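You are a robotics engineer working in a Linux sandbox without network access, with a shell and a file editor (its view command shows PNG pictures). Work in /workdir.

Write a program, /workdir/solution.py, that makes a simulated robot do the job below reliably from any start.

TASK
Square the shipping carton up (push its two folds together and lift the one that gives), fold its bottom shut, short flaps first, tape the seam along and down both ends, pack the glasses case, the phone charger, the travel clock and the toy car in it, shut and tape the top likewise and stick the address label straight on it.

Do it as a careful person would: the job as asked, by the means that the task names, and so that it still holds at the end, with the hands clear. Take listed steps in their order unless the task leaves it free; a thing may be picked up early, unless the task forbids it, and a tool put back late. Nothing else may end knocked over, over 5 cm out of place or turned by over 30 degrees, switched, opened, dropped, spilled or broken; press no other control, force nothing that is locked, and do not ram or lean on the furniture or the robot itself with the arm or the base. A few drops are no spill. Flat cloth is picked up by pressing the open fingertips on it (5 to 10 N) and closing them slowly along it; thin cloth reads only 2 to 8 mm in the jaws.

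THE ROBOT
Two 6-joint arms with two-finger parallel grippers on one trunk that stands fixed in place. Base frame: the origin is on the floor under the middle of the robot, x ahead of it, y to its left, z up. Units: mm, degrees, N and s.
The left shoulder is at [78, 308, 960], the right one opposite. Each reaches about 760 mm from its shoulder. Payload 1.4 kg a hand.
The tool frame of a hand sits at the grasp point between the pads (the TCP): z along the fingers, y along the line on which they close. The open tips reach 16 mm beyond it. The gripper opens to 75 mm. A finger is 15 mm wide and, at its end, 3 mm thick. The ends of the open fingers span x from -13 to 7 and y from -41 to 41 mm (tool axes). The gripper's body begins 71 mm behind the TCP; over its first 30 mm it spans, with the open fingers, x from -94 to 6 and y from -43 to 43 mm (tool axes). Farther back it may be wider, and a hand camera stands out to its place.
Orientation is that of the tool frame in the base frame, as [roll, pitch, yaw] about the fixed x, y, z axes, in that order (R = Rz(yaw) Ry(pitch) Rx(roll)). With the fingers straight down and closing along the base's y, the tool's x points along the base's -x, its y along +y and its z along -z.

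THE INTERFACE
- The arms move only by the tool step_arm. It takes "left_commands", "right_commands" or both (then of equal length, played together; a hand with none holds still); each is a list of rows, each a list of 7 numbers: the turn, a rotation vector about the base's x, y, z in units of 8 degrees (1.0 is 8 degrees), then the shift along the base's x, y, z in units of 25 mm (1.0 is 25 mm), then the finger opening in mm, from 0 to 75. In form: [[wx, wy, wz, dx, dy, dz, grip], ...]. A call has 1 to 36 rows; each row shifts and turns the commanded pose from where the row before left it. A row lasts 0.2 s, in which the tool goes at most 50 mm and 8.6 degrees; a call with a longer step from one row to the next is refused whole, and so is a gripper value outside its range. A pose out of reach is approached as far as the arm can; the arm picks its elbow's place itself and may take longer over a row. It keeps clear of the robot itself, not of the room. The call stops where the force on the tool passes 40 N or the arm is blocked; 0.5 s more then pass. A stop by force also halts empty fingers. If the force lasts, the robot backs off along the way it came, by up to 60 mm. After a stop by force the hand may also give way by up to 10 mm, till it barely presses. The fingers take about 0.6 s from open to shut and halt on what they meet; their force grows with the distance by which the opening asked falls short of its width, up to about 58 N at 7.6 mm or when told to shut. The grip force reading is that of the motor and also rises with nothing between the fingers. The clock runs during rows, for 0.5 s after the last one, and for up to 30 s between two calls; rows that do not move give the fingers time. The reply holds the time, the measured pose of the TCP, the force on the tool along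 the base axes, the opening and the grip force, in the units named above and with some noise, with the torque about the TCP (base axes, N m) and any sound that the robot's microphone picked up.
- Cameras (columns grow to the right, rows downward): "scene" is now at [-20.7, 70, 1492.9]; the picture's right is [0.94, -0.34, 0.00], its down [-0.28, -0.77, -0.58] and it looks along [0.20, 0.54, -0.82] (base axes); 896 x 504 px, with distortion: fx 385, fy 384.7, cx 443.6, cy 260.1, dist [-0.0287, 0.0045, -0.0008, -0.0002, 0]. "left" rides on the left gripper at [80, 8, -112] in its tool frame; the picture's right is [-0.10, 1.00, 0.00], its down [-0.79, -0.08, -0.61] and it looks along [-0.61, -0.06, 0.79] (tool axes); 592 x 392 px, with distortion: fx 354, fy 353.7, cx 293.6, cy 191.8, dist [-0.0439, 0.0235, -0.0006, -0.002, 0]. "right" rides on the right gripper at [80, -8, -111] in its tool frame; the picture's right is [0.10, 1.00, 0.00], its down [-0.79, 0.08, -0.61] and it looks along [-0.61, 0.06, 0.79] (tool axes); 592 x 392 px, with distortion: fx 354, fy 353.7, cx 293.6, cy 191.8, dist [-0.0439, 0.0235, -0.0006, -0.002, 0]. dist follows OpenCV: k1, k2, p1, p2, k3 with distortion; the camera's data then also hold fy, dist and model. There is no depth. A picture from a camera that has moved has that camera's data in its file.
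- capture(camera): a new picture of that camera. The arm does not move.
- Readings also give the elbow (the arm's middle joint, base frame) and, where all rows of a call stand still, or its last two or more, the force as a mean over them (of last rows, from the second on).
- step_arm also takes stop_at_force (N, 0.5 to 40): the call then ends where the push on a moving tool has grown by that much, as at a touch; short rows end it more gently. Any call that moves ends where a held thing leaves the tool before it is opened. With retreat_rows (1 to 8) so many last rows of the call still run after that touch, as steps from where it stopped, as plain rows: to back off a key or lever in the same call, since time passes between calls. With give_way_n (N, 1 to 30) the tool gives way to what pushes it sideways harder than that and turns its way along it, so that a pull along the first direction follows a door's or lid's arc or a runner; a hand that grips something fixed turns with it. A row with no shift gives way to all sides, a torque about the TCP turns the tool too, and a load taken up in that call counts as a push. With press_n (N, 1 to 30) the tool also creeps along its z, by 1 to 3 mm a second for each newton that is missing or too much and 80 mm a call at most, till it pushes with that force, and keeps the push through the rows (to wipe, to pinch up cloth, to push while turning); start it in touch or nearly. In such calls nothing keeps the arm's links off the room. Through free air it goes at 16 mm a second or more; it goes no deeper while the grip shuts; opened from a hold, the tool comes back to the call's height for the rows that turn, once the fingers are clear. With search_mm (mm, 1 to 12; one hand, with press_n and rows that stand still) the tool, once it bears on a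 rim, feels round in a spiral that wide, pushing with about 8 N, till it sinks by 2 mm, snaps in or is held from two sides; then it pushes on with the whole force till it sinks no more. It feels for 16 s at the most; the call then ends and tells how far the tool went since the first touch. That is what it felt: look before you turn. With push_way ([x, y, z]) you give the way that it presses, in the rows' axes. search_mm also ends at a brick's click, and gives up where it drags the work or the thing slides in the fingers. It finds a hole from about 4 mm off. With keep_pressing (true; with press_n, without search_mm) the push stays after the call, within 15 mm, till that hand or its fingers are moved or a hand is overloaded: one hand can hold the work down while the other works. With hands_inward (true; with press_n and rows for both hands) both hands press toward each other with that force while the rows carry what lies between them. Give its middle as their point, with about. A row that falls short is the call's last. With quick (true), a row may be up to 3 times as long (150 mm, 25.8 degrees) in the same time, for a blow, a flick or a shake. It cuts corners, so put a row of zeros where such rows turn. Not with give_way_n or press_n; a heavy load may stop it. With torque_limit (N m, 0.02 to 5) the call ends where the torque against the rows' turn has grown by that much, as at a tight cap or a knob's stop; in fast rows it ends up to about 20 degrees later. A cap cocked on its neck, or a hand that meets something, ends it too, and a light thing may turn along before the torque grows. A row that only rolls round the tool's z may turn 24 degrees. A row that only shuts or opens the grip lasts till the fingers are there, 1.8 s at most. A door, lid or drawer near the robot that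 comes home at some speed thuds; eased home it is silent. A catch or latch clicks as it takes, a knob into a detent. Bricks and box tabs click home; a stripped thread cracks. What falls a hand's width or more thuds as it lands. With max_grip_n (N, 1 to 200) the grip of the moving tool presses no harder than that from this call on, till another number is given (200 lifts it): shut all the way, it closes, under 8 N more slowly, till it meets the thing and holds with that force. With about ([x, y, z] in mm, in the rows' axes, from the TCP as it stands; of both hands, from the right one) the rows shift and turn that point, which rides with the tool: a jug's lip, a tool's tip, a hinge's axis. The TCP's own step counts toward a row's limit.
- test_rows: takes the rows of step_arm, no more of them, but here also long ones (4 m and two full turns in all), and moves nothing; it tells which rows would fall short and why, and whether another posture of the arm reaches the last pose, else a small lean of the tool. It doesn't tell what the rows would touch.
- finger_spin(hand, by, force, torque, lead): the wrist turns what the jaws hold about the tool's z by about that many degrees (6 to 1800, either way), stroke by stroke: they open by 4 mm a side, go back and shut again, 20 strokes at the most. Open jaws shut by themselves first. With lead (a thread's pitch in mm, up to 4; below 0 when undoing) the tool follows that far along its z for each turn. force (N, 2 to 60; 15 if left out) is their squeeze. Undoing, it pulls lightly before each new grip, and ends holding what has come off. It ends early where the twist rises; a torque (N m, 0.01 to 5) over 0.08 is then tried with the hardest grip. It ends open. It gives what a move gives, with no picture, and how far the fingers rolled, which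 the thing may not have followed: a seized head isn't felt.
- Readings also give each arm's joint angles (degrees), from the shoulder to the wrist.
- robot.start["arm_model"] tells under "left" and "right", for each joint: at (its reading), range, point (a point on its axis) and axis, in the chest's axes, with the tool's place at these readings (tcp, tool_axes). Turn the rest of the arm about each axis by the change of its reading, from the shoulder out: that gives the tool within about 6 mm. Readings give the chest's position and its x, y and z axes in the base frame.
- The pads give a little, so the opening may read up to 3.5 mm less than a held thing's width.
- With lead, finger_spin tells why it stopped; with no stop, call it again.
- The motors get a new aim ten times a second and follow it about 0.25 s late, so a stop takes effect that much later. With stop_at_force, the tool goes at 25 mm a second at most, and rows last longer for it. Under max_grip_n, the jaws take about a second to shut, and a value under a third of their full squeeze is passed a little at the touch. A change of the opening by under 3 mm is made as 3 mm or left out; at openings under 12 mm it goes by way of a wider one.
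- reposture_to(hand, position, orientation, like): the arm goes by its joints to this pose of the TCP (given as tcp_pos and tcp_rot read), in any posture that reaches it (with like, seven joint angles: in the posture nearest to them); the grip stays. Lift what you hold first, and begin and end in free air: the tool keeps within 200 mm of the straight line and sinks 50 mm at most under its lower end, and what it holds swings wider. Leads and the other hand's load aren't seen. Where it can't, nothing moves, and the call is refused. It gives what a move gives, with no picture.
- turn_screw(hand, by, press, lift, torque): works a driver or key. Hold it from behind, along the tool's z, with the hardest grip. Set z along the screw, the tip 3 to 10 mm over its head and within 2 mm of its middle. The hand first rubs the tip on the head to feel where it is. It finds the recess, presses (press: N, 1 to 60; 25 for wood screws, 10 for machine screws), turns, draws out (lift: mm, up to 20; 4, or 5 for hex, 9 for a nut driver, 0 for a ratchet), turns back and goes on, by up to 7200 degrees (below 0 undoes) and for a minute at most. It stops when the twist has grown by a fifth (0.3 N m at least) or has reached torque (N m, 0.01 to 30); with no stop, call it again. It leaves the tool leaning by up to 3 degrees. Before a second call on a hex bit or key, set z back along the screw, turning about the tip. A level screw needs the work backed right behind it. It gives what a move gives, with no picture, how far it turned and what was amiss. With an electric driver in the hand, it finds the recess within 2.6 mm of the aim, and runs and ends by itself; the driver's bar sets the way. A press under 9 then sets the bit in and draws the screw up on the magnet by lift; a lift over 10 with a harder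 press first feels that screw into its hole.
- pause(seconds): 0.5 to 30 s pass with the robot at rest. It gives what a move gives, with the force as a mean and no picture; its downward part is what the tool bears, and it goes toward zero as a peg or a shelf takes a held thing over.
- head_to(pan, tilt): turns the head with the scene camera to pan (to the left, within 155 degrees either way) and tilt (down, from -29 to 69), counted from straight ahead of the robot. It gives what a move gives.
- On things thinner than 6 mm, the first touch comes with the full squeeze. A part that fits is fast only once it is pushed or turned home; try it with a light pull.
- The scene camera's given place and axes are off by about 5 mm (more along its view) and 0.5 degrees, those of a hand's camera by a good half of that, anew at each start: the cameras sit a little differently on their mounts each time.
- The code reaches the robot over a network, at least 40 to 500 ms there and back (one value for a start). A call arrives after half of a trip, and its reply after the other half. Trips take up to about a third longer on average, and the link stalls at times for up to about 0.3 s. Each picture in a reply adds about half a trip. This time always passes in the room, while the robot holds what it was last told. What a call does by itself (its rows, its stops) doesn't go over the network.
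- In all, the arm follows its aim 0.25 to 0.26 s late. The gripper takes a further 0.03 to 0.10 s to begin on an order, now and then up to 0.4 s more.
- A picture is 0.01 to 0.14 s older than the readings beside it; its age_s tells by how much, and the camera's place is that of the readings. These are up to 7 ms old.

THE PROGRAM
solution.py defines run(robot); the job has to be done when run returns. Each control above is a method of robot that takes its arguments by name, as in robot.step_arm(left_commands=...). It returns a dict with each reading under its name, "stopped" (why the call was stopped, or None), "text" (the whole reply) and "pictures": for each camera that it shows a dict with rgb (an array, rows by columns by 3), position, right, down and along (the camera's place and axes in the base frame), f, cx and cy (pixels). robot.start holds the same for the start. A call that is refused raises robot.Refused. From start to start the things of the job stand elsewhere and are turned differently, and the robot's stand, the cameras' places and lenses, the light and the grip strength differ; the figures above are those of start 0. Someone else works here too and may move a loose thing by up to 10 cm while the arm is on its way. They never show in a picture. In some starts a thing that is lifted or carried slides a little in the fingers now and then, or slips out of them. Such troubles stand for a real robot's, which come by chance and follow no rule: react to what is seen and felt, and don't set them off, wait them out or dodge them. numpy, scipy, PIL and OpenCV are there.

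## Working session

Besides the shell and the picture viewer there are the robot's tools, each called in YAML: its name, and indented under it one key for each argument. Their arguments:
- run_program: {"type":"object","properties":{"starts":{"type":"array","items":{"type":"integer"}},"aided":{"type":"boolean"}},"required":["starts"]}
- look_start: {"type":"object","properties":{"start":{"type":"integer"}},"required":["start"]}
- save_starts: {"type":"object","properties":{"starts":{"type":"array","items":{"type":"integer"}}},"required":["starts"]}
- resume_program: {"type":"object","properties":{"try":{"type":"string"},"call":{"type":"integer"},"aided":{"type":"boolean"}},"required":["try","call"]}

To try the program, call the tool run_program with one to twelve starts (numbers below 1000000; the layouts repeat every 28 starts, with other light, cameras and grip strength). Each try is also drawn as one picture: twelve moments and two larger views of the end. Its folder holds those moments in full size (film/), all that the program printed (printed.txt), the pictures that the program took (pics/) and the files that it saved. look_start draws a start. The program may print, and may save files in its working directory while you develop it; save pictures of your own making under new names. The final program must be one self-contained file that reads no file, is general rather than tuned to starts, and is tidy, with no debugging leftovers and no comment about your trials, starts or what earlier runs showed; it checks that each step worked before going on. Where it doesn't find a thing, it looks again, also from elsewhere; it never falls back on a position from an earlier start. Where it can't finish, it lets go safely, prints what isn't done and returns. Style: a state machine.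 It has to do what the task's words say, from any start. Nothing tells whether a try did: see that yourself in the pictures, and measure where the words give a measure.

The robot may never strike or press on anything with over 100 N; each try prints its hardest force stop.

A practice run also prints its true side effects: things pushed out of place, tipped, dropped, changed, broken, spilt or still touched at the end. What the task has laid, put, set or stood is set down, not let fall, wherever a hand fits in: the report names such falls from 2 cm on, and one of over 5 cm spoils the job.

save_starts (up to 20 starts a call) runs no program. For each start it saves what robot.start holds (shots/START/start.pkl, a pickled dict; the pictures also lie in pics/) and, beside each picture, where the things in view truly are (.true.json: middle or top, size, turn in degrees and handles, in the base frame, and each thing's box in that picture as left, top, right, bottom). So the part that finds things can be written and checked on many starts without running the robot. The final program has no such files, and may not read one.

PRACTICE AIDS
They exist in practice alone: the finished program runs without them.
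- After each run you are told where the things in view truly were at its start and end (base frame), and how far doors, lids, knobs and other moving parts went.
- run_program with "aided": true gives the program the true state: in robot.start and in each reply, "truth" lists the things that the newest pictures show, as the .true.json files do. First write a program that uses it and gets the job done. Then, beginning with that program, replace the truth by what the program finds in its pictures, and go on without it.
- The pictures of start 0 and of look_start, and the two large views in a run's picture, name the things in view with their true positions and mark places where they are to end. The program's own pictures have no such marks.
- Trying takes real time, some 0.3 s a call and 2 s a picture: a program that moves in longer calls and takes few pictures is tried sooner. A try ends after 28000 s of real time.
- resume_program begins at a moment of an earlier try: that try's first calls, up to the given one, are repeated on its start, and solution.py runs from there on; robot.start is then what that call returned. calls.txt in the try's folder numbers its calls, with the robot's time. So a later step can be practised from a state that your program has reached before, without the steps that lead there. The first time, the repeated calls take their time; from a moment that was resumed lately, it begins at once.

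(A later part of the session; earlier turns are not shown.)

run_program:
  starts: [41,42,43,44,45,46,47,48,49,50,51,52]
  aided: true

```text
start 41: the program ran to its end; ended at 1303 s after 372 calls; force stops 0; side effects: none; picture: runs/091_start41/film.png
truly, at the start (base frame, mm): glasses case middle [209.0, -406.0, 762.0], turned 87.0 degrees; shipping carton inside top [389.0, 117.0, 818.0], turned -126.0 degrees; phone charger middle [293.0, -491.0, 758.0], turned 81.0 degrees; travel clock middle [303.0, -416.0, 772.0], turned 90.0 degrees; toy car middle [309.0, -338.0, 763.0], turned 88.0 degrees; address label middle [490.0, -402.0, 815.0], turned -94.0 degrees; shipping carton back bottom flap middle [265.0, 22.0, 751.0], turned to 0.0 degrees (shut 90.0, open 0.0); shipping carton back wall middle [337.0, -30.0, 751.0], turned to 178.0 degrees (shut 90.0, open 0.0); shipping carton back top flap middle [409.0, -82.0, 751.0], turned to 0.0 degrees (shut 90.0, open 0.0); shipping carton front bottom flap middle [354.0, 143.0, 742.0], turned to 0.0 degrees (shut 90.0, open 0.0); shipping carton right top flap middle [385.0, -108.0, 744.0], turned to -0.0 degrees (shut 90.0, open 0.0); lost property tray middle [255.0, -410.0, 747.0], turned 85.0 degrees; shipping carton left bottom flap middle [378.0, 170.0, 748.0], turned to 0.0 degrees (shut 90.0, open 0.0); shipping carton left wall middle [446.0, 120.0, 748.0], turned to 2.0 degrees (shut 90.0, open 0.0); shipping carton front top flap middle [497.0, 39.0, 742.0], turned to 0.0 degrees (shut 90.0, open 0.0); shipping carton left top flap middle [515.0, 69.0, 748.0], turned to 0.0 degrees (shut 90.0, open 0.0)
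truly, at the end (base frame, mm): shipping carton middle [293.0, -50.0, 866.0], turned -65.0 degrees; glasses case middle [209.0, -406.0, 762.0], turned 87.0 degrees; shipping carton inside top [362.0, -17.0, 911.0], turned -65.0 degrees; phone charger middle [293.0, -491.0, 758.0], turned 81.0 degrees; travel clock middle [303.0, -416.0, 772.0], turned 90.0 degrees; toy car middle [309.0, -338.0, 763.0], turned 88.0 degrees; address label middle [490.0, -402.0, 815.0], turned -94.0 degrees
truly, parts that move: shipping carton back bottom flap turns from 90 (shut) to 0 (open) degrees: 0 at the start, -3.7 to 91.1 on the way, 90.4 at the end; shipping carton back wall turns from 90 (shut) to 0 (open) degrees: 178 at the start, 45 to 178 on the way, 92.6 at the end; shipping carton back top flap turns from 90 (shut) to 0 (open) degrees: 0 at the start, -1.4 to 4.4 on the way, 1 at the end; shipping carton front bottom flap turns from 90 (shut) to 0 (open) degrees: 0 at the start, -0.4 to 90.4 on the way, 90.3 at the end; shipping carton right top flap turns from 90 (shut) to 0 (open) degrees: -0 at the start, -0 to -0 on the way, -0 at the end; shipping carton left bottom flap turns from 90 (shut) to 0 (open) degrees: 0 at the start, -0.4 to 164.9 on the way, 91.4 at the end; shipping carton left wall turns from 90 (shut) to 0 (open) degrees: 2 at the start, 2 to 135 on the way, 87.4 at the end; shipping carton front top flap turns from 90 (shut) to 0 (open) degrees: 0 at the start, 0 to 6.7 on the way, 1.4 at the end
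207 fold_short_flaps the hands have no room
252 fold_short_flaps the hands have no room
317 fold_short_flaps the arm was stopped (stopped in row 1 (right hand)
372 tape the tape has not stuck all the way

start 42: the program ran to its end; ended at 781 s after 283 calls; force stops 0; side effects: lp carton front bottom is still touched; picture: runs/091_start42/film.png
truly, at the start (base frame, mm): shipping carton middle [425.0, 262.0, 742.0], turned -93.0 degrees; glasses case middle [553.0, -133.0, 762.0], turned -78.0 degrees; shipping carton inside top [381.0, 265.0, 818.0], turned -93.0 degrees; phone charger middle [450.0, -73.0, 758.0], turned -84.0 degrees; travel clock middle [460.0, -148.0, 772.0], turned -75.0 degrees; toy car middle [474.0, -225.0, 763.0], turned -77.0 degrees; address label middle [684.0, -139.0, 815.0], turned -106.0 degrees; shipping carton front bottom flap middle [336.0, 268.0, 742.0], turned to 0.0 degrees (shut 90.0, open 0.0); shipping carton left bottom flap middle [342.0, 302.0, 748.0], turned to 0.0 degrees (shut 90.0, open 0.0); shipping carton back bottom flap middle [328.0, 118.0, 751.0], turned to 0.0 degrees (shut 90.0, open 0.0); shipping carton left wall middle [427.0, 297.0, 748.0], turned to 2.0 degrees (shut 90.0, open 0.0); shipping carton back wall middle [416.0, 113.0, 751.0], turned to 178.0 degrees (shut 90.0, open 0.0); shipping carton right bottom flap middle [329.0, 83.0, 744.0], turned to -0.0 degrees (shut 90.0, open 0.0); shipping carton right wall middle [414.0, 77.0, 744.0], turned to 2.0 degrees (shut 90.0, open 0.0); shipping carton left top flap middle [512.0, 292.0, 748.0], turned to 0.0 degrees (shut 90.0, open 0.0); shipping carton front top flap middle [514.0, 257.0, 742.0], turned to 0.0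 degrees (shut 90.0, open 0.0)
truly, at the end (base frame, mm): shipping carton middle [398.0, 128.0, 866.0], turned -88.0 degrees; glasses case middle [553.0, -133.0, 762.0], turned -78.0 degrees; shipping carton inside top [475.0, 131.0, 911.0], turned -88.0 degrees; phone charger middle [450.0, -73.0, 758.0], turned -84.0 degrees; travel clock middle [460.0, -148.0, 772.0], turned -75.0 degrees; toy car middle [474.0, -225.0, 763.0], turned -77.0 degrees; address label middle [684.0, -139.0, 815.0], turned -106.0 degrees; shipping carton left bottom flap middle [472.0, 205.0, 913.0], turned to 90.2 degrees (shut 90.0, open 0.0); shipping carton right bottom flap middle [478.0, 58.0, 913.0], turned to 90.2 degrees (shut 90.0, open 0.0); shipping carton left wall middle [470.0, 243.0, 866.0], turned to 89.9 degrees (shut 90.0, open 0.0); shipping carton right wall middle [479.0, 19.0, 866.0], turned to 89.9 degrees (shut 90.0, open 0.0); shipping carton front bottom flap middle [436.0, 130.0, 917.0], turned to 90.3 degrees (shut 90.0, open 0.0); shipping carton back bottom flap middle [513.0, 133.0, 917.0], turned to 90.2 degrees (shut 90.0, open 0.0); shipping carton back wall middle [552.0, 134.0, 866.0], turned to 90.1 degrees (shut 90.0, open 0.0); shipping carton left top flap middle [470.0, 242.0, 781.0], turned to 1.3 degrees (shut 90.0, open 0.0); shipping carton right top flap middle [479.0, 19.0, 781.0], turned to -0.1 degrees (shut 90.0, open 0.0)
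truly, parts that move: shipping carton front bottom flap turns from 90 (shut) to 0 (open) degrees: 0 at the start, -2.9 to 90.3 on the way, 90.3 at the end; shipping carton left bottom flap turns from 90 (shut) to 0 (open) degrees: 0 at the start, -0.7 to 163.3 on the way, 90.2 at the end; shipping carton back bottom flap turns from 90 (shut) to 0 (open) degrees: 0 at the start, -1.4 to 90.3 on the way, 90.2 at the end; shipping carton left wall turns from 90 (shut) to 0 (open) degrees: 2 at the start, 2 to 135 on the way, 89.9 at the end; shipping carton back wall turns from 90 (shut) to 0 (open) degrees: 178 at the start, 45 to 178 on the way, 90.1 at the end; shipping carton right bottom flap turns from 90 (shut) to 0 (open) degrees: -0 at the start, -0.2 to 165.1 on the way, 90.2 at the end; shipping carton right wall turns from 90 (shut) to 0 (open) degrees: 2 at the start, 2 to 92.4 on the way, 89.9 at the end; shipping carton left top flap turns from 90 (shut) to 0 (open) degrees: 0 at the start, 0 to 2.5 on the way, 1.3 at the end
109 fold_short_flaps the carton is out of square
226 tape the tape does not hold the flaps
242 fold_short_flaps the hands have no room
262 fold_short_flaps the card does not yield
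283 fold_short_flaps the card does not yield

start 43: the program ran to its end; ended at 2307 s after 817 calls; force stops 0; side effects: none; picture: runs/091_start43/film.png
truly, at the start (base frame, mm): shipping carton middle [429.0, 206.0, 742.0], turned 14.0 degrees; glasses case middle [446.0, -167.0, 762.0], turned 96.0 degrees; shipping carton inside top [440.0, 163.0, 818.0], turned 14.0 degrees; phone charger middle [541.0, -239.0, 758.0], turned 90.0 degrees; travel clock middle [540.0, -164.0, 772.0], turned 99.0 degrees; toy car middle [535.0, -86.0, 763.0], turned 97.0 degrees; address label middle [714.0, -111.0, 815.0], turned -48.0 degrees; lost property tray middle [492.0, -165.0, 747.0], turned 94.0 degrees; shipping carton left wall middle [395.0, 198.0, 748.0], turned to 2.0 degrees (shut 90.0, open 0.0); shipping carton left bottom flap middle [415.0, 115.0, 748.0], turned to 0.0 degrees (shut 90.0, open 0.0); shipping carton left top flap middle [375.0, 280.0, 748.0], turned to 0.0 degrees (shut 90.0, open 0.0); shipping carton front bottom flap middle [450.0, 120.0, 742.0], turned to 0.0 degrees (shut 90.0, open 0.0); shipping carton front top flap middle [408.0, 292.0, 742.0], turned to 0.0 degrees (shut 90.0, open 0.0); shipping carton back wall middle [575.0, 241.0, 751.0], turned to 178.0 degrees (shut 90.0, open 0.0); shipping carton back bottom flap middle [596.0, 155.0, 751.0], turned to 0.0 degrees (shut 90.0, open 0.0); shipping carton back top flap middle [554.0, 328.0, 751.0], turned to 0.0 degrees (shut 90.0, open 0.0)
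truly, at the end (base frame, mm): shipping carton middle [557.0, 170.0, 792.0], turned -36.0 degrees; address label middle [564.0, -78.0, 750.0], turned -58.0 degrees; shipping carton left top flap middle [453.0, 151.0, 839.0], turned to 90.0 degrees (shut 90.0, open 0.0); shipping carton left wall middle [422.0, 173.0, 792.0], turned to 89.1 degrees (shut 90.0, open 0.0); shipping carton back top flap middle [490.0, 75.0, 843.0], turned to 90.3 degrees (shut 90.0, open 0.0); shipping carton back wall middle [468.0, 44.0, 792.0], turned to 90.9 degrees (shut 90.0, open 0.0); shipping carton left bottom flap middle [453.0, 151.0, 745.0], turned to 89.7 degrees (shut 90.0, open 0.0); shipping carton front top flap middle [534.0, 139.0, 843.0], turned to 90.2 degrees (shut 90.0, open 0.0); shipping carton right top flap middle [571.0, 63.0, 839.0], turned to 90.0 degrees (shut 90.0, open 0.0); lost property tray middle [492.0, -165.0, 747.0], turned 93.0 degrees; red tape gun middle [460.0, 449.0, 769.0], turned 15.0 degrees; label feeder middle [733.0, -94.0, 777.0], turned -48.0 degrees
truly, parts that move: shipping carton left wall turns from 90 (shut) to 0 (open) degrees: 2 at the start, 2 to 135 on the way, 89.1 at the end; shipping carton left bottom flap turns from 90 (shut) to 0 (open) degrees: 0 at the start, -1.1 to 163.3 on the way, 89.7 at the end; shipping carton left top flap turns from 90 (shut) to 0 (open) degrees: 0 at the start, -0.5 to 135.1 on the way, 90 at the end; shipping carton front bottom flap turns from 90 (shut) to 0 (open) degrees: 0 at the start, -1.4 to 90.4 on the way, 90 at the end; shipping carton front top flap turns from 90 (shut) to 0 (open) degrees: 0 at the start, -3.1 to 90.3 on the way, 90.2 at the end; shipping carton back wall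 turns from 90 (shut) to 0 (open) degrees: 178 at the start, 45 to 178 on the way, 90.9 at the end; shipping carton back bottom flap turns from 90 (shut) to 0 (open) degrees: 0 at the start, -0.3 to 90.4 on the way, 90 at the end; shipping carton back top flap turns from 90 (shut) to 0 (open) degrees: 0 at the start, -3.5 to 90.3 on the way, 90.3 at the end
137 fold_short_flaps the carton is out of square
258 tape the tape does not hold the flaps
444 pack the arm was stopped (stopped in row 3 (right hand)
730 stick_label the label is not in the hand
761 stick_label the label is not to be seen
795 stick_label the label is not in the hand
817 stick_label the label is not in the hand

start 44: the program ran to its end; ended at 2528 s after 1004 calls; force stops 0; side effects: none; picture: runs/091_start44/film.png
truly, at the start (base frame, mm): glasses case middle [534.0, -170.0, 762.0], turned -78.0 degrees; shipping carton inside top [316.0, 242.0, 818.0], turned -77.0 degrees; phone charger middle [432.0, -108.0, 758.0], turned -84.0 degrees; travel clock middle [441.0, -183.0, 772.0], turned -75.0 degrees; toy car middle [454.0, -260.0, 763.0], turned -77.0 degrees; address label middle [675.0, -112.0, 815.0], turned -87.0 degrees; shipping carton left wall middle [351.0, 287.0, 748.0], turned to 2.0 degrees (shut 90.0, open 0.0); shipping carton front bottom flap middle [273.0, 232.0, 742.0], turned to 0.0 degrees (shut 90.0, open 0.0); shipping carton left bottom flap middle [269.0, 267.0, 748.0], turned to 0.0 degrees (shut 90.0, open 0.0); shipping carton back wall middle [393.0, 106.0, 751.0], turned to 178.0 degrees (shut 90.0, open 0.0); shipping carton back bottom flap middle [307.0, 86.0, 751.0], turned to 0.0 degrees (shut 90.0, open 0.0); shipping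 carton right bottom flap middle [318.0, 53.0, 744.0], turned to -0.0 degrees (shut 90.0, open 0.0); shipping carton left top flap middle [434.0, 306.0, 748.0], turned to 0.0 degrees (shut 90.0, open 0.0); shipping carton front top flap middle [446.0, 273.0, 742.0], turned to 0.0 degrees (shut 90.0, open 0.0); shipping carton back top flap middle [480.0, 127.0, 751.0], turned to 0.0 degrees (shut 90.0, open 0.0); lost property tray middle [489.0, -177.0, 747.0], turned -80.0 degrees
truly, at the end (base frame, mm): shipping carton middle [511.0, 184.0, 792.0], turned -37.0 degrees; address label middle [597.0, -205.0, 753.0], turned -1.0 degrees
truly, parts that move: shipping carton left wall turns from 90 (shut) to 0 (open) degrees: 2 at the start, 2 to 135 on the way, 90.7 at the end; shipping carton front bottom flap turns from 90 (shut) to 0 (open) degrees: 0 at the start, 0 to 90.3 on the way, 90 at the end; shipping carton left bottom flap turns from 90 (shut) to 0 (open) degrees: 0 at the start, -0.4 to 164.5 on the way, 89.7 at the end; shipping carton back wall turns from 90 (shut) to 0 (open) degrees: 178 at the start, 45 to 178 on the way, 89.3 at the end; shipping carton back bottom flap turns from 90 (shut) to 0 (open) degrees: 0 at the start, -1.1 to 90.3 on the way, 90 at the end; shipping carton right bottom flap turns from 90 (shut) to 0 (open) degrees: -0 at the start, -1 to 164 on the way, 89.7 at the end; shipping carton left top flap turns from 90 (shut) to 0 (open) degrees: 0 at the start, -0.1 to 131.2 on the way, 90 at the end; shipping carton front top flap turns from 90 (shut) to 0 (open) degrees: 0 at the start, -1 to 90.3 on the way, 90.2 at the end
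220 tape the tape has not stuck all the way
239 tape the arm was stopped (stopped in row 6 (left hand):
281 tape the tape has not stuck all the way
383 tape the tape has not stuck all the way
433 tape the tape has not stuck all the way
476 tape the tape has not stuck all the way
601 pack the arm was stopped (stopped in row 1 (right hand)
793 tape the hands have no room
932 stick_label the label is not in the hand
959 stick_label the label is not to be seen
980 stick_label the label is not to be seen
1004 stick_label the label is not to be seen

start 45: the program ran to its end; ended at 1604 s after 668 calls; force stops 0; side effects: none; picture: runs/091_start45/film.png
truly, at the start (base frame, mm): glasses case middle [363.0, -372.0, 762.0], turned 3.0 degrees; shipping carton inside top [455.0, -1.0, 818.0], turned -78.0 degrees; phone charger middle [288.0, -465.0, 758.0], turned -3.0 degrees; travel clock middle [363.0, -466.0, 772.0], turned 6.0 degrees; toy car middle [441.0, -465.0, 763.0], turned 4.0 degrees; address label middle [574.0, -423.0, 815.0], turned -84.0 degrees; lost property tray middle [364.0, -418.0, 747.0], turned 1.0 degrees; shipping carton left bottom flap middle [409.0, 25.0, 748.0], turned to 0.0 degrees (shut 90.0, open 0.0); shipping carton front bottom flap middle [412.0, -10.0, 742.0], turned to 0.0 degrees (shut 90.0, open 0.0); shipping carton back bottom flap middle [443.0, -156.0, 751.0], turned to 0.0 degrees (shut 90.0, open 0.0); shipping carton left wall middle [492.0, 43.0, 748.0], turned to 2.0 degrees (shut 90.0, open 0.0); shipping carton right bottom flap middle [454.0, -190.0, 744.0], turned to -0.0 degrees (shut 90.0, open 0.0); shipping carton back wall middle [530.0, -138.0, 751.0], turned to 178.0 degrees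 (shut 90.0, open 0.0); label feeder middle [600.0, -420.0, 777.0], turned -84.0 degrees; shipping carton right wall middle [537.0, -173.0, 744.0], turned to 2.0 degrees (shut 90.0, open 0.0); shipping carton left top flap middle [575.0, 61.0, 748.0], turned to 0.0 degrees (shut 90.0, open 0.0)
truly, at the end (base frame, mm): shipping carton middle [542.0, 44.0, 792.0], turned -51.0 degrees; address label middle [490.0, -58.0, 845.0], turned 39.0 degrees
truly, parts that move: shipping carton left bottom flap turns from 90 (shut) to 0 (open) degrees: 0 at the start, -0.2 to 164.5 on the way, 89.7 at the end; shipping carton front bottom flap turns from 90 (shut) to 0 (open) degrees: 0 at the start, 0 to 90.3 on the way, 90 at the end; shipping carton back bottom flap turns from 90 (shut) to 0 (open) degrees: 0 at the start, -1.9 to 90.3 on the way, 90 at the end; shipping carton left wall turns from 90 (shut) to 0 (open) degrees: 2 at the start, 2 to 135 on the way, 89.9 at the end; shipping carton right bottom flap turns from 90 (shut) to 0 (open) degrees: -0 at the start, -0 to 163.3 on the way, 89.7 at the end; shipping carton back wall turns from 90 (shut) to 0 (open) degrees: 178 at the start, 45 to 178 on the way, 90.1 at the end; shipping carton right wall turns from 90 (shut) to 0 (open) degrees: 2 at the start, 2 to 90 on the way, 89.9 at the end; shipping carton left top flap turns from 90 (shut) to 0 (open) degrees: 0 at the start, 0 to 129 on the way, 90 at the end
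272 tape the tape has not stuck all the way
527 tape the arm was stopped (stopped in row 7 (left hand):

start 46: the program ran to its end; ended at 844 s after 352 calls; force stops 0; side effects: none; picture: runs/091_start46/film.png
truly, at the start (base frame, mm): shipping carton middle [489.0, 204.0, 742.0], turned -94.0 degrees; glasses case middle [569.0, -282.0, 762.0], turned -95.0 degrees; shipping carton inside top [445.0, 206.0, 818.0], turned -94.0 degrees; phone charger middle [488.0, -195.0, 758.0], turned -101.0 degrees; travel clock middle [476.0, -270.0, 772.0], turned -92.0 degrees; toy car middle [467.0, -347.0, 763.0], turned -94.0 degrees; address label middle [725.0, -243.0, 815.0], turned -56.0 degrees; shipping carton back bottom flap middle [391.0, 60.0, 751.0], turned to 0.0 degrees (shut 90.0, open 0.0); shipping carton front bottom flap middle [401.0, 209.0, 742.0], turned to 0.0 degrees (shut 90.0, open 0.0); shipping carton right bottom flap middle [393.0, 24.0, 744.0], turned to -0.0 degrees (shut 90.0, open 0.0); shipping carton left bottom flap middle [407.0, 244.0, 748.0], turned to 0.0 degrees (shut 90.0, open 0.0); shipping carton back wall middle [480.0, 54.0, 751.0], turned to 178.0 degrees (shut 90.0, open 0.0); shipping carton right wall middle [477.0, 19.0, 744.0], turned to 2.0 degrees (shut 90.0, open 0.0); shipping carton left wall middle [492.0, 239.0, 748.0], turned to 2.0 degrees (shut 90.0, open 0.0); shipping carton back top flap middle [568.0, 48.0, 751.0], turned to 0.0 degrees (shut 90.0, open 0.0); shipping carton right top flap middle [562.0, 13.0, 744.0], turned to -0.0 degrees (shut 90.0, open 0.0)
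truly, at the end (base frame, mm): shipping carton middle [474.0, 32.0, 742.0], turned 123.0 degrees; glasses case middle [569.0, -282.0, 762.0], turned -95.0 degrees; phone charger middle [488.0, -195.0, 758.0], turned -101.0 degrees; travel clock middle [476.0, -270.0, 772.0], turned -92.0 degrees; toy car middle [467.0, -347.0, 763.0], turned -94.0 degrees; address label middle [725.0, -243.0, 815.0], turned -56.0 degrees; shipping carton back top flap middle [396.0, -11.0, 895.0], turned to 0.3 degrees (shut 90.0, open 0.0); shipping carton left top flap middle [462.0, -105.0, 819.0], turned to 0.0 degrees (shut 90.0, open 0.0); shipping carton back wall middle [471.0, 37.0, 895.0], turned to 92.6 degrees (shut 90.0, open 0.0); shipping carton right top flap middle [341.0, 83.0, 818.0], turned to -0.0 degrees (shut 90.0, open 0.0); shipping carton front top flap middle [400.0, -16.0, 743.0], turned to 1.3 degrees (shut 90.0, open 0.0); shipping carton back bottom flap middle [513.0, 65.0, 857.0], turned to 90.3 degrees (shut 90.0, open 0.0); shipping carton right wall middle [412.0, 129.0, 819.0], turned to 87.4 degrees (shut 90.0, open 0.0); shipping carton left bottom flap middle [552.0, -2.0, 817.0], turned to 90.2 degrees (shut 90.0, open 0.0); shipping carton right bottom flap middle [472.0, 122.0, 820.0], turned to 90.0 degrees (shut 90.0, open 0.0); shipping carton front bottom flap middle [517.0, 59.0, 780.0], turned to 90.2 degrees (shut 90.0, open 0.0)
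truly, parts that move: shipping carton back bottom flap turns from 90 (shut) to 0 (open) degrees: 0 at the start, -2.3 to 90.3 on the way, 90.3 at the end; shipping carton front bottom flap turns from 90 (shut) to 0 (open) degrees: 0 at the start, -1.1 to 90.3 on the way, 90.2 at the end; shipping carton right bottom flap turns from 90 (shut) to 0 (open) degrees: -0 at the start, -0 to 164.6 on the way, 90 at the end; shipping carton left bottom flap turns from 90 (shut) to 0 (open) degrees: 0 at the start, -0.5 to 163.2 on the way, 90.2 at the end; shipping carton back wall turns from 90 (shut) to 0 (open) degrees: 178 at the start, 45 to 178 on the way, 92.6 at the end; shipping carton right wall turns from 90 (shut) to 0 (open) degrees: 2 at the start, 2 to 89.6 on the way, 87.4 at the end; shipping carton left wall turns from 90 (shut) to 0 (open) degrees: 2 at the start, 2 to 135 on the way, 87.4 at the end; shipping carton back top flap turns from 90 (shut) to 0 (open) degrees: 0 at the start, -1.2 to 2.3 on the way, 0.3 at the end
90 square_up the carton has fallen flat again
180 fold_long_flaps the arm was stopped (out of reach)
334 tip_over the carton has been moved
340 tip_over the carton has been moved
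346 tip_over the carton has been moved
352 tip_over the carton has been moved

start 47: the program ran to its end; ended at 230 s after 153 calls; force stops 4, the hardest at 42 N; side effects: none; picture: runs/091_start47/film.png
truly, at the start (base frame, mm): glasses case middle [472.0, -229.0, 762.0], turned 90.0 degrees; shipping carton inside top [492.0, 222.0, 818.0], turned -94.0 degrees; phone charger middle [559.0, -309.0, 758.0], turned 84.0 degrees; travel clock middle [565.0, -234.0, 772.0], turned 93.0 degrees; toy car middle [568.0, -156.0, 763.0], turned 91.0 degrees; address label middle [748.0, -208.0, 815.0], turned -81.0 degrees; shipping carton back bottom flap middle [438.0, 75.0, 751.0], turned to 0.0 degrees (shut 90.0, open 0.0); shipping carton front bottom flap middle [448.0, 225.0, 742.0], turned to 0.0 degrees (shut 90.0, open 0.0); shipping carton left bottom flap middle [455.0, 260.0, 748.0], turned to 0.0 degrees (shut 90.0, open 0.0); shipping carton right bottom flap middle [439.0, 40.0, 744.0], turned to -0.0 degrees (shut 90.0, open 0.0); shipping carton back wall middle [526.0, 69.0, 751.0], turned to 178.0 degrees (shut 90.0, open 0.0); shipping carton left wall middle [539.0, 254.0, 748.0], turned to 2.0 degrees (shut 90.0, open 0.0); shipping carton right wall middle [524.0, 34.0, 744.0], turned to 2.0 degrees (shut 90.0, open 0.0); lost property tray middle [517.0, -230.0, 747.0], turned 88.0 degrees; shipping carton back top flap middle [615.0, 63.0, 751.0], turned to 0.0 degrees (shut 90.0, open 0.0); shipping carton left top flap middle [624.0, 248.0, 748.0], turned to 0.0 degrees (shut 90.0, open 0.0)
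truly, at the end (base frame, mm): shipping carton middle [557.0, 212.0, 742.0], turned -102.0 degrees; glasses case middle [472.0, -229.0, 762.0], turned 90.0 degrees; shipping carton inside top [514.0, 221.0, 818.0], turned -102.0 degrees; travel clock middle [565.0, -234.0, 772.0], turned 93.0 degrees; toy car middle [568.0, -156.0, 763.0], turned 91.0 degrees; address label middle [748.0, -208.0, 815.0], turned -81.0 degrees; shipping carton right wall middle [519.0, 31.0, 744.0], turned to 2.0 degrees (shut 90.0, open 0.0); shipping carton front bottom flap middle [470.0, 230.0, 742.0], turned to 0.0 degrees (shut 90.0, open 0.0); shipping carton right bottom flap middle [436.0, 48.0, 744.0], turned to 0.0 degrees (shut 90.0, open 0.0); shipping carton left bottom flap middle [481.0, 264.0, 748.0], turned to 0.0 degrees (shut 90.0, open 0.0); shipping carton back wall middle [527.0, 65.0, 751.0], turned to 178.0 degrees (shut 90.0, open 0.0); shipping carton back bottom flap middle [440.0, 83.0, 751.0], turned to 0.0 degrees (shut 90.0, open 0.0); shipping carton right top flap middle [603.0, 13.0, 744.0], turned to 0.0 degrees (shut 90.0, open 0.0); shipping carton back top flap middle [614.0, 47.0, 751.0], turned to 0.0 degrees (shut 90.0, open 0.0); shipping carton left wall middle [564.0, 246.0, 748.0], turned to 2.0 degrees (shut 90.0, open 0.0); lost property tray middle [517.0, -230.0, 747.0], turned 88.0 degrees
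truly, parts that move: shipping carton back bottom flap turns from 90 (shut) to 0 (open) degrees: 0 at the start, 0 to 0 on the way, 0 at the end; shipping carton front bottom flap turns from 90 (shut) to 0 (open) degrees: 0 at the start, 0 to 0 on the way, 0 at the end; shipping carton left bottom flap turns from 90 (shut) to 0 (open) degrees: 0 at the start, 0 to 0 on the way, 0 at the end; shipping carton right bottom flap turns from 90 (shut) to 0 (open) degrees: -0 at the start, -0 to -0 on the way, 0 at the end; shipping carton back wall turns from 90 (shut) to 0 (open) degrees: 178 at the start, 178 to 178 on the way, 178 at the end; shipping carton left wall turns from 90 (shut) to 0 (open) degrees: 2 at the start, 2 to 2 on the way, 2 at the end; shipping carton right wall turns from 90 (shut) to 0 (open) degrees: 2 at the start, 2 to 2 on the way, 2 at the end; shipping carton back top flap turns from 90 (shut) to 0 (open) degrees: 0 at the start, 0 to 0 on the way, 0 at the end
79 square_up the arm was stopped (stopped in row 4 (left hand):
102 square_up the arm was stopped (stopped in row 1 (left hand):
128 square_up the arm was stopped (stopped in row 2 (left hand):
153 square_up the arm was stopped (stopped in row 5 (left hand):

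start 48: the program ran to its end; ended at 898 s after 351 calls; force stops 0; side effects: none; picture: runs/091_start48/film.png
truly, at the start (base frame, mm): glasses case middle [382.0, -348.0, 762.0], turned 86.0 degrees; shipping carton inside top [502.0, 72.0, 818.0], turned -103.0 degrees; phone charger middle [464.0, -435.0, 758.0], turned 80.0 degrees; travel clock middle [475.0, -360.0, 772.0], turned 89.0 degrees; toy car middle [483.0, -282.0, 763.0], turned 87.0 degrees; address label middle [596.0, -297.0, 815.0], turned -96.0 degrees; shipping carton back bottom flap middle [425.0, -64.0, 751.0], turned to 0.0 degrees (shut 90.0, open 0.0); shipping carton front bottom flap middle [459.0, 82.0, 742.0], turned to 0.0 degrees (shut 90.0, open 0.0); shipping carton right bottom flap middle [421.0, -99.0, 744.0], turned to -0.0 degrees (shut 90.0, open 0.0); shipping carton left bottom flap middle [471.0, 116.0, 748.0], turned to 0.0 degrees (shut 90.0, open 0.0); shipping carton back wall middle [512.0, -84.0, 751.0], turned to 178.0 degrees (shut 90.0, open 0.0); shipping carton right wall middle [504.0, -118.0, 744.0], turned to 2.0 degrees (shut 90.0, open 0.0); lost property tray middle [428.0, -353.0, 747.0], turned 84.0 degrees; shipping carton left wall middle [553.0, 97.0, 748.0], turned to 2.0 degrees (shut 90.0, open 0.0); shipping carton back top flap middle [598.0, -104.0, 751.0], turned to 0.0 degrees (shut 90.0, open 0.0); shipping carton front top flap middle [632.0, 42.0, 742.0], turned to 0.0 degrees (shut 90.0, open 0.0)
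truly, at the end (base frame, mm): shipping carton middle [467.0, 53.0, 742.0], turned 122.0 degrees; glasses case middle [382.0, -348.0, 762.0], turned 86.0 degrees; phone charger middle [464.0, -435.0, 758.0], turned 80.0 degrees; travel clock middle [475.0, -360.0, 772.0], turned 89.0 degrees; toy car middle [483.0, -282.0, 763.0], turned 87.0 degrees; address label middle [596.0, -297.0, 815.0], turned -96.0 degrees; shipping carton back top flap middle [388.0, 12.0, 895.0], turned to -0.0 degrees (shut 90.0, open 0.0); shipping carton left top flap middle [452.0, -83.0, 819.0], turned to 1.2 degrees (shut 90.0, open 0.0); shipping carton back wall middle [464.0, 59.0, 895.0], turned to 92.6 degrees (shut 90.0, open 0.0); shipping carton right top flap middle [334.0, 106.0, 818.0], turned to -0.0 degrees (shut 90.0, open 0.0); shipping carton front top flap middle [392.0, 6.0, 743.0], turned to 1.3 degrees (shut 90.0, open 0.0); shipping carton back bottom flap middle [506.0, 86.0, 857.0], turned to 90.3 degrees (shut 90.0, open 0.0); shipping carton right wall middle [406.0, 151.0, 819.0], turned to 87.4 degrees (shut 90.0, open 0.0); shipping carton left bottom flap middle [544.0, 18.0, 817.0], turned to 91.1 degrees (shut 90.0, open 0.0); shipping carton right bottom flap middle [465.0, 143.0, 820.0], turned to 91.0 degrees (shut 90.0, open 0.0); shipping carton front bottom flap middle [510.0, 80.0, 780.0], turned to 90.2 degrees (shut 90.0, open 0.0)
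truly, parts that move: shipping carton back bottom flap turns from 90 (shut) to 0 (open) degrees: 0 at the start, -2.6 to 90.3 on the way, 90.3 at the end; shipping carton front bottom flap turns from 90 (shut) to 0 (open) degrees: 0 at the start, 0 to 90.4 on the way, 90.2 at the end; shipping carton right bottom flap turns from 90 (shut) to 0 (open) degrees: -0 at the start, -0.2 to 163.9 on the way, 91 at the end; shipping carton left bottom flap turns from 90 (shut) to 0 (open) degrees: 0 at the start, -0.2 to 164.1 on the way, 91.1 at the end; shipping carton back wall turns from 90 (shut) to 0 (open) degrees: 178 at the start, 45 to 178 on the way, 92.6 at the end; shipping carton right wall turns from 90 (shut) to 0 (open) degrees: 2 at the start, 2 to 89.3 on the way, 87.4 at the end; shipping carton left wall turns from 90 (shut) to 0 (open) degrees: 2 at the start, 2 to 135 on the way, 87.4 at the end; shipping carton back top flap turns from 90 (shut) to 0 (open) degrees: 0 at the start, -1.3 to 1.2 on the way, -0 at the end
94 square_up the carton has fallen flat again
328 tip_over the carton has been moved
335 tip_over the carton has been moved
343 tip_over the carton has been moved
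351 tip_over the carton has been moved

start 49: the program ran to its end; ended at 1679 s after 696 calls; force stops 0; side effects: none; picture: runs/091_start49/film.png
truly, at the start (base frame, mm): shipping carton middle [459.0, 247.0, 742.0], turned -89.0 degrees; glasses case middle [469.0, -222.0, 762.0], turned 93.0 degrees; shipping carton inside top [415.0, 246.0, 818.0], turned -89.0 degrees; phone charger middle [561.0, -297.0, 758.0], turned 87.0 degrees; travel clock middle [563.0, -221.0, 772.0], turned 96.0 degrees; toy car middle [561.0, -143.0, 763.0], turned 94.0 degrees; address label middle [703.0, -145.0, 815.0], turned -53.0 degrees; shipping carton right bottom flap middle [379.0, 60.0, 744.0], turned to -0.0 degrees (shut 90.0, open 0.0); shipping carton back bottom flap middle [374.0, 95.0, 751.0], turned to 0.0 degrees (shut 90.0, open 0.0); shipping carton front bottom flap middle [370.0, 245.0, 742.0], turned to 0.0 degrees (shut 90.0, open 0.0); shipping carton left bottom flap middle [373.0, 280.0, 748.0], turned to 0.0 degrees (shut 90.0, open 0.0); shipping carton right wall middle [464.0, 62.0, 744.0], turned to 2.0 degrees (shut 90.0, open 0.0); lost property tray middle [515.0, -220.0, 747.0], turned 91.0 degrees; shipping carton back wall middle [463.0, 97.0, 751.0], turned to 178.0 degrees (shut 90.0, open 0.0); shipping carton left wall middle [458.0, 282.0, 748.0], turned to 2.0 degrees (shut 90.0, open 0.0); shipping carton right top flap middle [549.0, 64.0, 744.0], turned to -0.0 degrees (shut 90.0, open 0.0)
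truly, at the end (base frame, mm): shipping carton middle [564.0, 119.0, 792.0], turned -42.0 degrees; address label middle [610.0, -94.0, 751.0], turned -3.0 degrees; shipping carton left top flap middle [461.0, 111.0, 839.0], turned to 90.0 degrees (shut 90.0, open 0.0); shipping carton left wall middle [432.0, 135.0, 792.0], turned to 87.9 degrees (shut 90.0, open 0.0); shipping carton back top flap middle [491.0, 30.0, 843.0], turned to 90.3 degrees (shut 90.0, open 0.0); shipping carton back wall middle [465.0, 2.0, 792.0], turned to 92.1 degrees (shut 90.0, open 0.0); shipping carton front top flap middle [539.0, 90.0, 843.0], turned to 90.2 degrees (shut 90.0, open 0.0); shipping carton right top flap middle [568.0, 10.0, 839.0], turned to 90.0 degrees (shut 90.0, open 0.0); lost property tray middle [515.0, -220.0, 747.0], turned 91.0 degrees; carton leaflet middle [781.0, 203.0, 873.0], turned -83.0 degrees; label feeder middle [724.0, -130.0, 777.0], turned -53.0 degrees
truly, parts that move: shipping carton right bottom flap turns from 90 (shut) to 0 (open) degrees: -0 at the start, -0.2 to 164.1 on the way, 89.7 at the end; shipping carton back bottom flap turns from 90 (shut) to 0 (open) degrees: 0 at the start, -1.5 to 90.3 on the way, 90 at the end; shipping carton front bottom flap turns from 90 (shut) to 0 (open) degrees: 0 at the start, 0 to 90.3 on the way, 90 at the end; shipping carton left bottom flap turns from 90 (shut) to 0 (open) degrees: 0 at the start, -0.3 to 162 on the way, 89.7 at the end; shipping carton right wall turns from 90 (shut) to 0 (open) degrees: 2 at the start, 2 to 88.6 on the way, 87.9 at the end; shipping carton back wall turns from 90 (shut) to 0 (open) degrees: 178 at the start, 45 to 178 on the way, 92.1 at the end; shipping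 carton left wall turns from 90 (shut) to 0 (open) degrees: 2 at the start, 2 to 135 on the way, 87.9 at the end; shipping carton right top flap turns from 90 (shut) to 0 (open) degrees: -0 at the start, -0.2 to 164.3 on the way, 90 at the end
110 fold_short_flaps the carton is out of square
369 pack the case is not in the hand
502 tape the arm was stopped (stopped in row 20 (left hand)
622 stick_label the label is not in the hand
648 stick_label the label is not to be seen
676 stick_label the label is not in the hand
696 stick_label the label is not in the hand

start 50: the program ran to its end; ended at 1244 s after 492 calls; force stops 0; side effects: travel clock was let fall 5 cm into its place; picture: runs/091_start50/film.png
truly, at the start (base frame, mm): shipping carton middle [383.0, -57.0, 742.0], turned -102.0 degrees; glasses case middle [277.0, -572.0, 762.0], turned -120.0 degrees; shipping carton inside top [339.0, -48.0, 818.0], turned -102.0 degrees; phone charger middle [241.0, -458.0, 758.0], turned -126.0 degrees; travel clock middle [198.0, -520.0, 772.0], turned -117.0 degrees; toy car middle [157.0, -586.0, 763.0], turned -119.0 degrees; address label middle [447.0, -522.0, 815.0], turned -99.0 degrees; shipping carton left bottom flap middle [307.0, -6.0, 748.0], turned to 0.0 degrees (shut 90.0, open 0.0); shipping carton front bottom flap middle [296.0, -39.0, 742.0], turned to 0.0 degrees (shut 90.0, open 0.0); lost property tray middle [238.0, -547.0, 747.0], turned -122.0 degrees; shipping carton left wall middle [390.0, -23.0, 748.0], turned to 2.0 degrees (shut 90.0, open 0.0); shipping carton back bottom flap middle [266.0, -186.0, 751.0], turned to 0.0 degrees (shut 90.0, open 0.0); shipping carton back wall middle [353.0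, -204.0, 751.0], turned to 178.0 degrees (shut 90.0, open 0.0); shipping carton right bottom flap middle [262.0, -221.0, 744.0], turned to -0.0 degrees (shut 90.0, open 0.0); shipping carton left top flap middle [473.0, -40.0, 748.0], turned to 0.0 degrees (shut 90.0, open 0.0); shipping carton front top flap middle [470.0, -75.0, 742.0], turned to 0.0 degrees (shut 90.0, open 0.0)
truly, at the end (base frame, mm): shipping carton middle [419.0, -142.0, 792.0], turned 163.0 degrees; glasses case middle [444.0, -104.0, 765.0], turned 163.0 degrees; shipping carton inside top [441.0, -69.0, 748.0], turned 163.0 degrees; phone charger middle [397.0, -37.0, 761.0], turned 80.0 degrees; travel clock middle [296.0, -546.0, 758.0], turned -139.0 degrees; toy car middle [500.0, -62.0, 766.0], turned -112.0 degrees; address label middle [447.0, -522.0, 815.0], turned -99.0 degrees
truly, parts that move: shipping carton left bottom flap turns from 90 (shut) to 0 (open) degrees: 0 at the start, -0.8 to 172 on the way, 89.9 at the end; shipping carton front bottom flap turns from 90 (shut) to 0 (open) degrees: 0 at the start, -0.3 to 90.4 on the way, 90.2 at the end; shipping carton left wall turns from 90 (shut) to 0 (open) degrees: 2 at the start, 2 to 135 on the way, 87.4 at the end; shipping carton back bottom flap turns from 90 (shut) to 0 (open) degrees: 0 at the start, -1.8 to 90.3 on the way, 90.2 at the end; shipping carton back wall turns from 90 (shut) to 0 (open) degrees: 178 at the start, 45 to 178 on the way, 92.6 at the end; shipping carton right bottom flap turns from 90 (shut) to 0 (open) degrees: -0 at the start, -0 to 163.6 on the way, 89.9 at the end; shipping carton left top flap turns from 90 (shut) to 0 (open) degrees: 0 at the start, 0 to 0 on the way, -0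 at the end; shipping carton front top flap turns from 90 (shut) to 0 (open) degrees: 0 at the start, -1.6 to 3.4 on the way, -1.3 at the end
401 pack the arm was stopped (stopped in row 5 (right hand)
435 pack the clock is not to be seen
461 pack the clock is not to be seen
492 pack the clock is not to be seen

start 51: the program ran to its end; ended at 939 s after 409 calls; force stops 0; side effects: lp car was dropped, not set down; toy car was let fall 6 cm into its place; picture: runs/091_start51/film.png
truly, at the start (base frame, mm): glasses case middle [278.0, -450.0, 762.0], turned -112.0 degrees; shipping carton inside top [460.0, -45.0, 818.0], turned -124.0 degrees; phone charger middle [227.0, -342.0, 758.0], turned -118.0 degrees; travel clock middle [193.0, -410.0, 772.0], turned -109.0 degrees; toy car middle [162.0, -481.0, 763.0], turned -111.0 degrees; address label middle [401.0, -494.0, 815.0], turned -124.0 degrees; lost property tray middle [236.0, -431.0, 747.0], turned -114.0 degrees; shipping carton back bottom flap middle [339.0, -144.0, 751.0], turned to 0.0 degrees (shut 90.0, open 0.0); shipping carton front bottom flap middle [423.0, -20.0, 742.0], turned to 0.0 degrees (shut 90.0, open 0.0); shipping carton left bottom flap middle [446.0, 7.0, 748.0], turned to 0.0 degrees (shut 90.0, open 0.0); shipping carton right bottom flap middle [323.0, -176.0, 744.0], turned to -0.0 degrees (shut 90.0, open 0.0); shipping carton back wall middle [413.0, -194.0, 751.0], turned to 178.0 degrees (shut 90.0, open 0.0); label feeder middle [423.0, -509.0, 777.0], turned -124.0 degrees; shipping carton left wall middle [516.0, -41.0, 748.0], turned to 2.0 degrees (shut 90.0, open 0.0); shipping carton right wall middle [393.0, -223.0, 744.0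], turned to 2.0 degrees (shut 90.0, open 0.0); shipping carton back top flap middle [486.0, -244.0, 751.0], turned to 0.0 degrees (shut 90.0, open 0.0)
truly, at the end (base frame, mm): shipping carton middle [363.0, -101.0, 792.0], turned 146.0 degrees; glasses case middle [276.0, -457.0, 762.0], turned -111.0 degrees; shipping carton inside top [406.0, -37.0, 748.0], turned 146.0 degrees; phone charger middle [286.0, -364.0, 759.0], turned 160.0 degrees; travel clock middle [193.0, -411.0, 772.0], turned -109.0 degrees; toy car middle [208.0, -577.0, 765.0], turned 103.0 degrees; address label middle [401.0, -494.0, 815.0], turned -124.0 degrees; label feeder middle [423.0, -509.0, 777.0], turned -124.0 degrees; lost property tray middle [236.0, -432.0, 747.0], turned -114.0 degrees
truly, parts that move: shipping carton back bottom flap turns from 90 (shut) to 0 (open) degrees: 0 at the start, -1.4 to 90.3 on the way, 90.3 at the end; shipping carton front bottom flap turns from 90 (shut) to 0 (open) degrees: 0 at the start, -0.4 to 90.3 on the way, 90.2 at the end; shipping carton left bottom flap turns from 90 (shut) to 0 (open) degrees: 0 at the start, 0 to 164.1 on the way, 90 at the end; shipping carton right bottom flap turns from 90 (shut) to 0 (open) degrees: -0 at the start, -0 to 165.3 on the way, 90 at the end; shipping carton back wall turns from 90 (shut) to 0 (open) degrees: 178 at the start, 45 to 178 on the way, 92.6 at the end; shipping carton left wall turns from 90 (shut) to 0 (open) degrees: 2 at the start, 2 to 135 on the way, 87.4 at the end; shipping carton right wall turns from 90 (shut) to 0 (open) degrees: 2 at the start, 2 to 89.6 on the way, 87.4 at the end; shipping carton back top flap turns from 90 (shut) to 0 (open) degrees: 0 at the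 start, -2.2 to 2.2 on the way, -0.7 at the end
265 tape the gun is not to be seen
338 tip_over the arm was stopped (stopped in row 14 (left hand)
355 pack the arm was stopped (stopped in row 8 (right hand)
390 pack the charger is not in the hand
The charger has slipped into the carton.
409 pack the arm was stopped (stopped in row 6 (right hand)

start 52: the program ran to its end; ended at 559 s after 206 calls; force stops 0; side effects: none; picture: runs/091_start52/film.png
truly, at the start (base frame, mm): glasses case middle [530.0, -142.0, 762.0], turned -77.0 degrees; shipping carton inside top [318.0, 207.0, 818.0], turned -71.0 degrees; phone charger middle [426.0, -83.0, 758.0], turned -83.0 degrees; travel clock middle [437.0, -157.0, 772.0], turned -74.0 degrees; toy car middle [451.0, -234.0, 763.0], turned -76.0 degrees; address label middle [679.0, -130.0, 815.0], turned -95.0 degrees; shipping carton left wall middle [349.0, 255.0, 748.0], turned to 2.0 degrees (shut 90.0, open 0.0); shipping carton left bottom flap middle [268.0, 228.0, 748.0], turned to 0.0 degrees (shut 90.0, open 0.0); shipping carton front bottom flap middle [276.0, 193.0, 742.0], turned to 0.0 degrees (shut 90.0, open 0.0); shipping carton left top flap middle [429.0, 282.0, 748.0], turned to 0.0 degrees (shut 90.0, open 0.0); shipping carton right bottom flap middle [338.0, 19.0, 744.0], turned to -0.0 degrees (shut 90.0, open 0.0); shipping carton front top flap middle [444.0, 250.0, 742.0], turned to 0.0 degrees (shut 90.0, open 0.0); shipping carton back bottom flap middle [323.0, 51.0, 751.0], turned to 0.0 degrees (shut 90.0, open 0.0); shipping carton back wall middle [408.0, 79.0, 751.0], turned to 178.0 degrees (shut 90.0, open 0.0); lost property tray middle [484.0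, -150.0, 747.0], turned -79.0 degrees; shipping carton back top flap middle [492.0, 108.0, 751.0], turned to 0.0 degrees (shut 90.0, open 0.0)
truly, at the end (base frame, mm): shipping carton middle [384.0, 61.0, 866.0], turned -41.0 degrees; glasses case middle [530.0, -142.0, 762.0], turned -77.0 degrees; phone charger middle [426.0, -83.0, 758.0], turned -83.0 degrees; travel clock middle [437.0, -157.0, 772.0], turned -74.0 degrees; toy car middle [451.0, -234.0, 763.0], turned -76.0 degrees; address label middle [679.0, -130.0, 815.0], turned -95.0 degrees; red tape gun middle [355.0, 488.0, 769.0], turned 23.0 degrees; shipping carton left wall middle [352.0, 191.0, 866.0], turned to 87.4 degrees (shut 90.0, open 0.0); shipping carton left top flap middle [353.0, 190.0, 782.0], turned to 1.3 degrees (shut 90.0, open 0.0); shipping carton left bottom flap middle [380.0, 164.0, 913.0], turned to 90.3 degrees (shut 90.0, open 0.0); shipping carton back wall middle [489.0, 173.0, 866.0], turned to 92.6 degrees (shut 90.0, open 0.0); shipping carton back top flap middle [489.0, 173.0, 778.0], turned to 0.4 degrees (shut 90.0, open 0.0); shipping carton back bottom flap middle [469.0, 150.0, 940.0], turned to 53.1 degrees (shut 90.0, open 0.0); shipping carton front bottom flap middle [402.0, 82.0, 944.0], turned to 46.3 degrees (shut 90.0, open 0.0); shipping carton front top flap middle [384.0, 62.0, 778.0], turned to 1.0 degrees (shut 90.0, open 0.0); shipping carton right bottom flap middle [493.0, 70.0, 913.0], turned to 90.7 degrees (shut 90.0, open 0.0)
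truly, parts that move: shipping carton left wall turns from 90 (shut) to 0 (open) degrees: 2 at the start, 2 to 135 on the way, 87.4 at the end; shipping carton left bottom flap turns from 90 (shut) to 0 (open) degrees: 0 at the start, -0.1 to 164.6 on the way, 90.3 at the end; shipping carton front bottom flap turns from 90 (shut) to 0 (open) degrees: 0 at the start, -1.1 to 90.3 on the way, 46.3 at the end; shipping carton left top flap turns from 90 (shut) to 0 (open) degrees: 0 at the start, 0 to 2.5 on the way, 1.3 at the end; shipping carton right bottom flap turns from 90 (shut) to 0 (open) degrees: -0 at the start, -0.1 to 165 on the way, 90.7 at the end; shipping carton front top flap turns from 90 (shut) to 0 (open) degrees: 0 at the start, 0 to 4.2 on the way, 1 at the end; shipping carton back bottom flap turns from 90 (shut) to 0 (open) degrees: 0 at the start, -1.1 to 90.3 on the way, 53.1 at the end; shipping carton back wall turns from 90 (shut) to 0 (open) degrees: 178 at the start, 45 to 178 on the way, 92.6 at the end
181 tape the hands have no room
190 tape the hands have no room
198 tape the hands have no room
206 tape the hands have no room
```

```bash
cd /workdir
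for s in 43 44 49 45; do echo "#$s"; awk '/== stick_label/{n++} n==1' runs/091_start$s/log.txt | grep -v "seen\|back" | cut -c1-130 | head -11; done
```

```text
#43
== stick_label 709 t 2073.7 cpu 478.3
  plan r 25/20 [ 27   1  74 234]
  found 714 label 0.72 [ 4.  -4.1] 0
  plan r 18/18 [23  9  0] l 25/25 [  9 -47 186]
718 stic r 0,-2,0 p0 w30  C=557,170,792/-36/90
720 set_ r 2,1,10 p0 w0  C=557,170,792/-36/90 label=714,-111,818/-48/2
721 stic r -1,2,-5 p0 w0  C=557,170,792/-36/90 label=698,-126,886/-48/24
727 stic r 0,1,4 p0 w0  C=557,170,792/-36/90 label=453,117,870/-125/28
729 stic r -1,1,0 p0 w0  C=557,170,792/-36/90 label=458,115,851/-126/5
SETBACK the label is not in the hand ['stick_label']
== recover 730 t 2123.2 cpu 480.2
#44
== stick_label 918 t 2336.0 cpu 483.3
  plan r 25/21 [ 14   9 319 230]
  found 920 label 0.79 [ 1.4 -3.7] 1
  plan r 18/16 [55 12  0] l 25/25 [  7 -45 177]
923 stic r -1,-1,0 p0 w30  C=526,173,792/-37/90
924 set_ r 1,0,7 p0 w0  C=526,173,792/-37/90 label=675,-112,819/-87/0
925 stic r 0,2,-5 p0 w0  C=526,173,792/-37/90 label=657,-113,888/-87/24
929 stic r -1,-1,-5 p0 w0  C=526,173,792/-37/90 label=422,114,867/-122/32
931 stic r 2,-1,1 p0 w0  C=532,180,792/-36/90 label=430,114,852/-127/6
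SETBACK the label is not in the hand ['stick_label']
== recover 932 t 2369.8 cpu 485.3
#49
== stick_label 600 t 1499.0 cpu 358.0
  plan r 25/20 [ 20  13 315 224]
  found 606 label 0.75 [-2.6 -7.5] 0
  plan r 20/19 [24 11  0] l 25/25 [ 13 -41 196]
610 stic r 1,-1,-1 p0 w30 rw=88 C=564,119,792/-42/90
615 set_ r 1,1,9 p0 w0 rw=88 C=564,119,792/-42/90 label=704,-145,820/-52/4
616 stic r 0,0,5 p0 w0 rw=88 C=564,119,792/-42/90 label=688,-161,897/-53/26
620 stic r -1,1,1 p0 w0 rw=88 C=564,119,792/-42/90 label=462,74,869/-130/25
621 stic r -1,1,1 p0 w0 rw=88 C=564,119,792/-42/90 label=466,72,852/-130/6
SETBACK the label is not in the hand ['stick_label']
== recover 622 t 1537.4 cpu 360.2
#45
== stick_label 626 t 1490.8 cpu 336.1
  plan r 25/24 [  4   0 273 229]
  found 628 label 0.86 [-0.4 -3.5] -0
  plan r 21/17 [-50  16   0] l 25/24 [ 15 -48 220]
631 stic r 1,0,2 p0 w30  C=542,44,792/-51/90
634 set_ r 1,0,6 p0 w0  C=542,44,792/-51/90 label=575,-423,821/-84/1
635 stic r 0,-2,5 p0 w0  C=542,44,792/-51/90 label=553,-425,897/-86/28
639 stic r 2,-1,3 p0 w0  C=542,44,792/-51/90 label=489,-61,871/36/25
643 stic r 1,0,6 p0 w0  C=542,44,792/-51/90 label=489,-56,855/37/13
648 stic l -2,1,-1 p8 w0  C=542,44,792/-51/90
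649 stic r -1,-1,2 p0 w14  C=542,44,792/-51/90 label=490,-58,847/39/5
```

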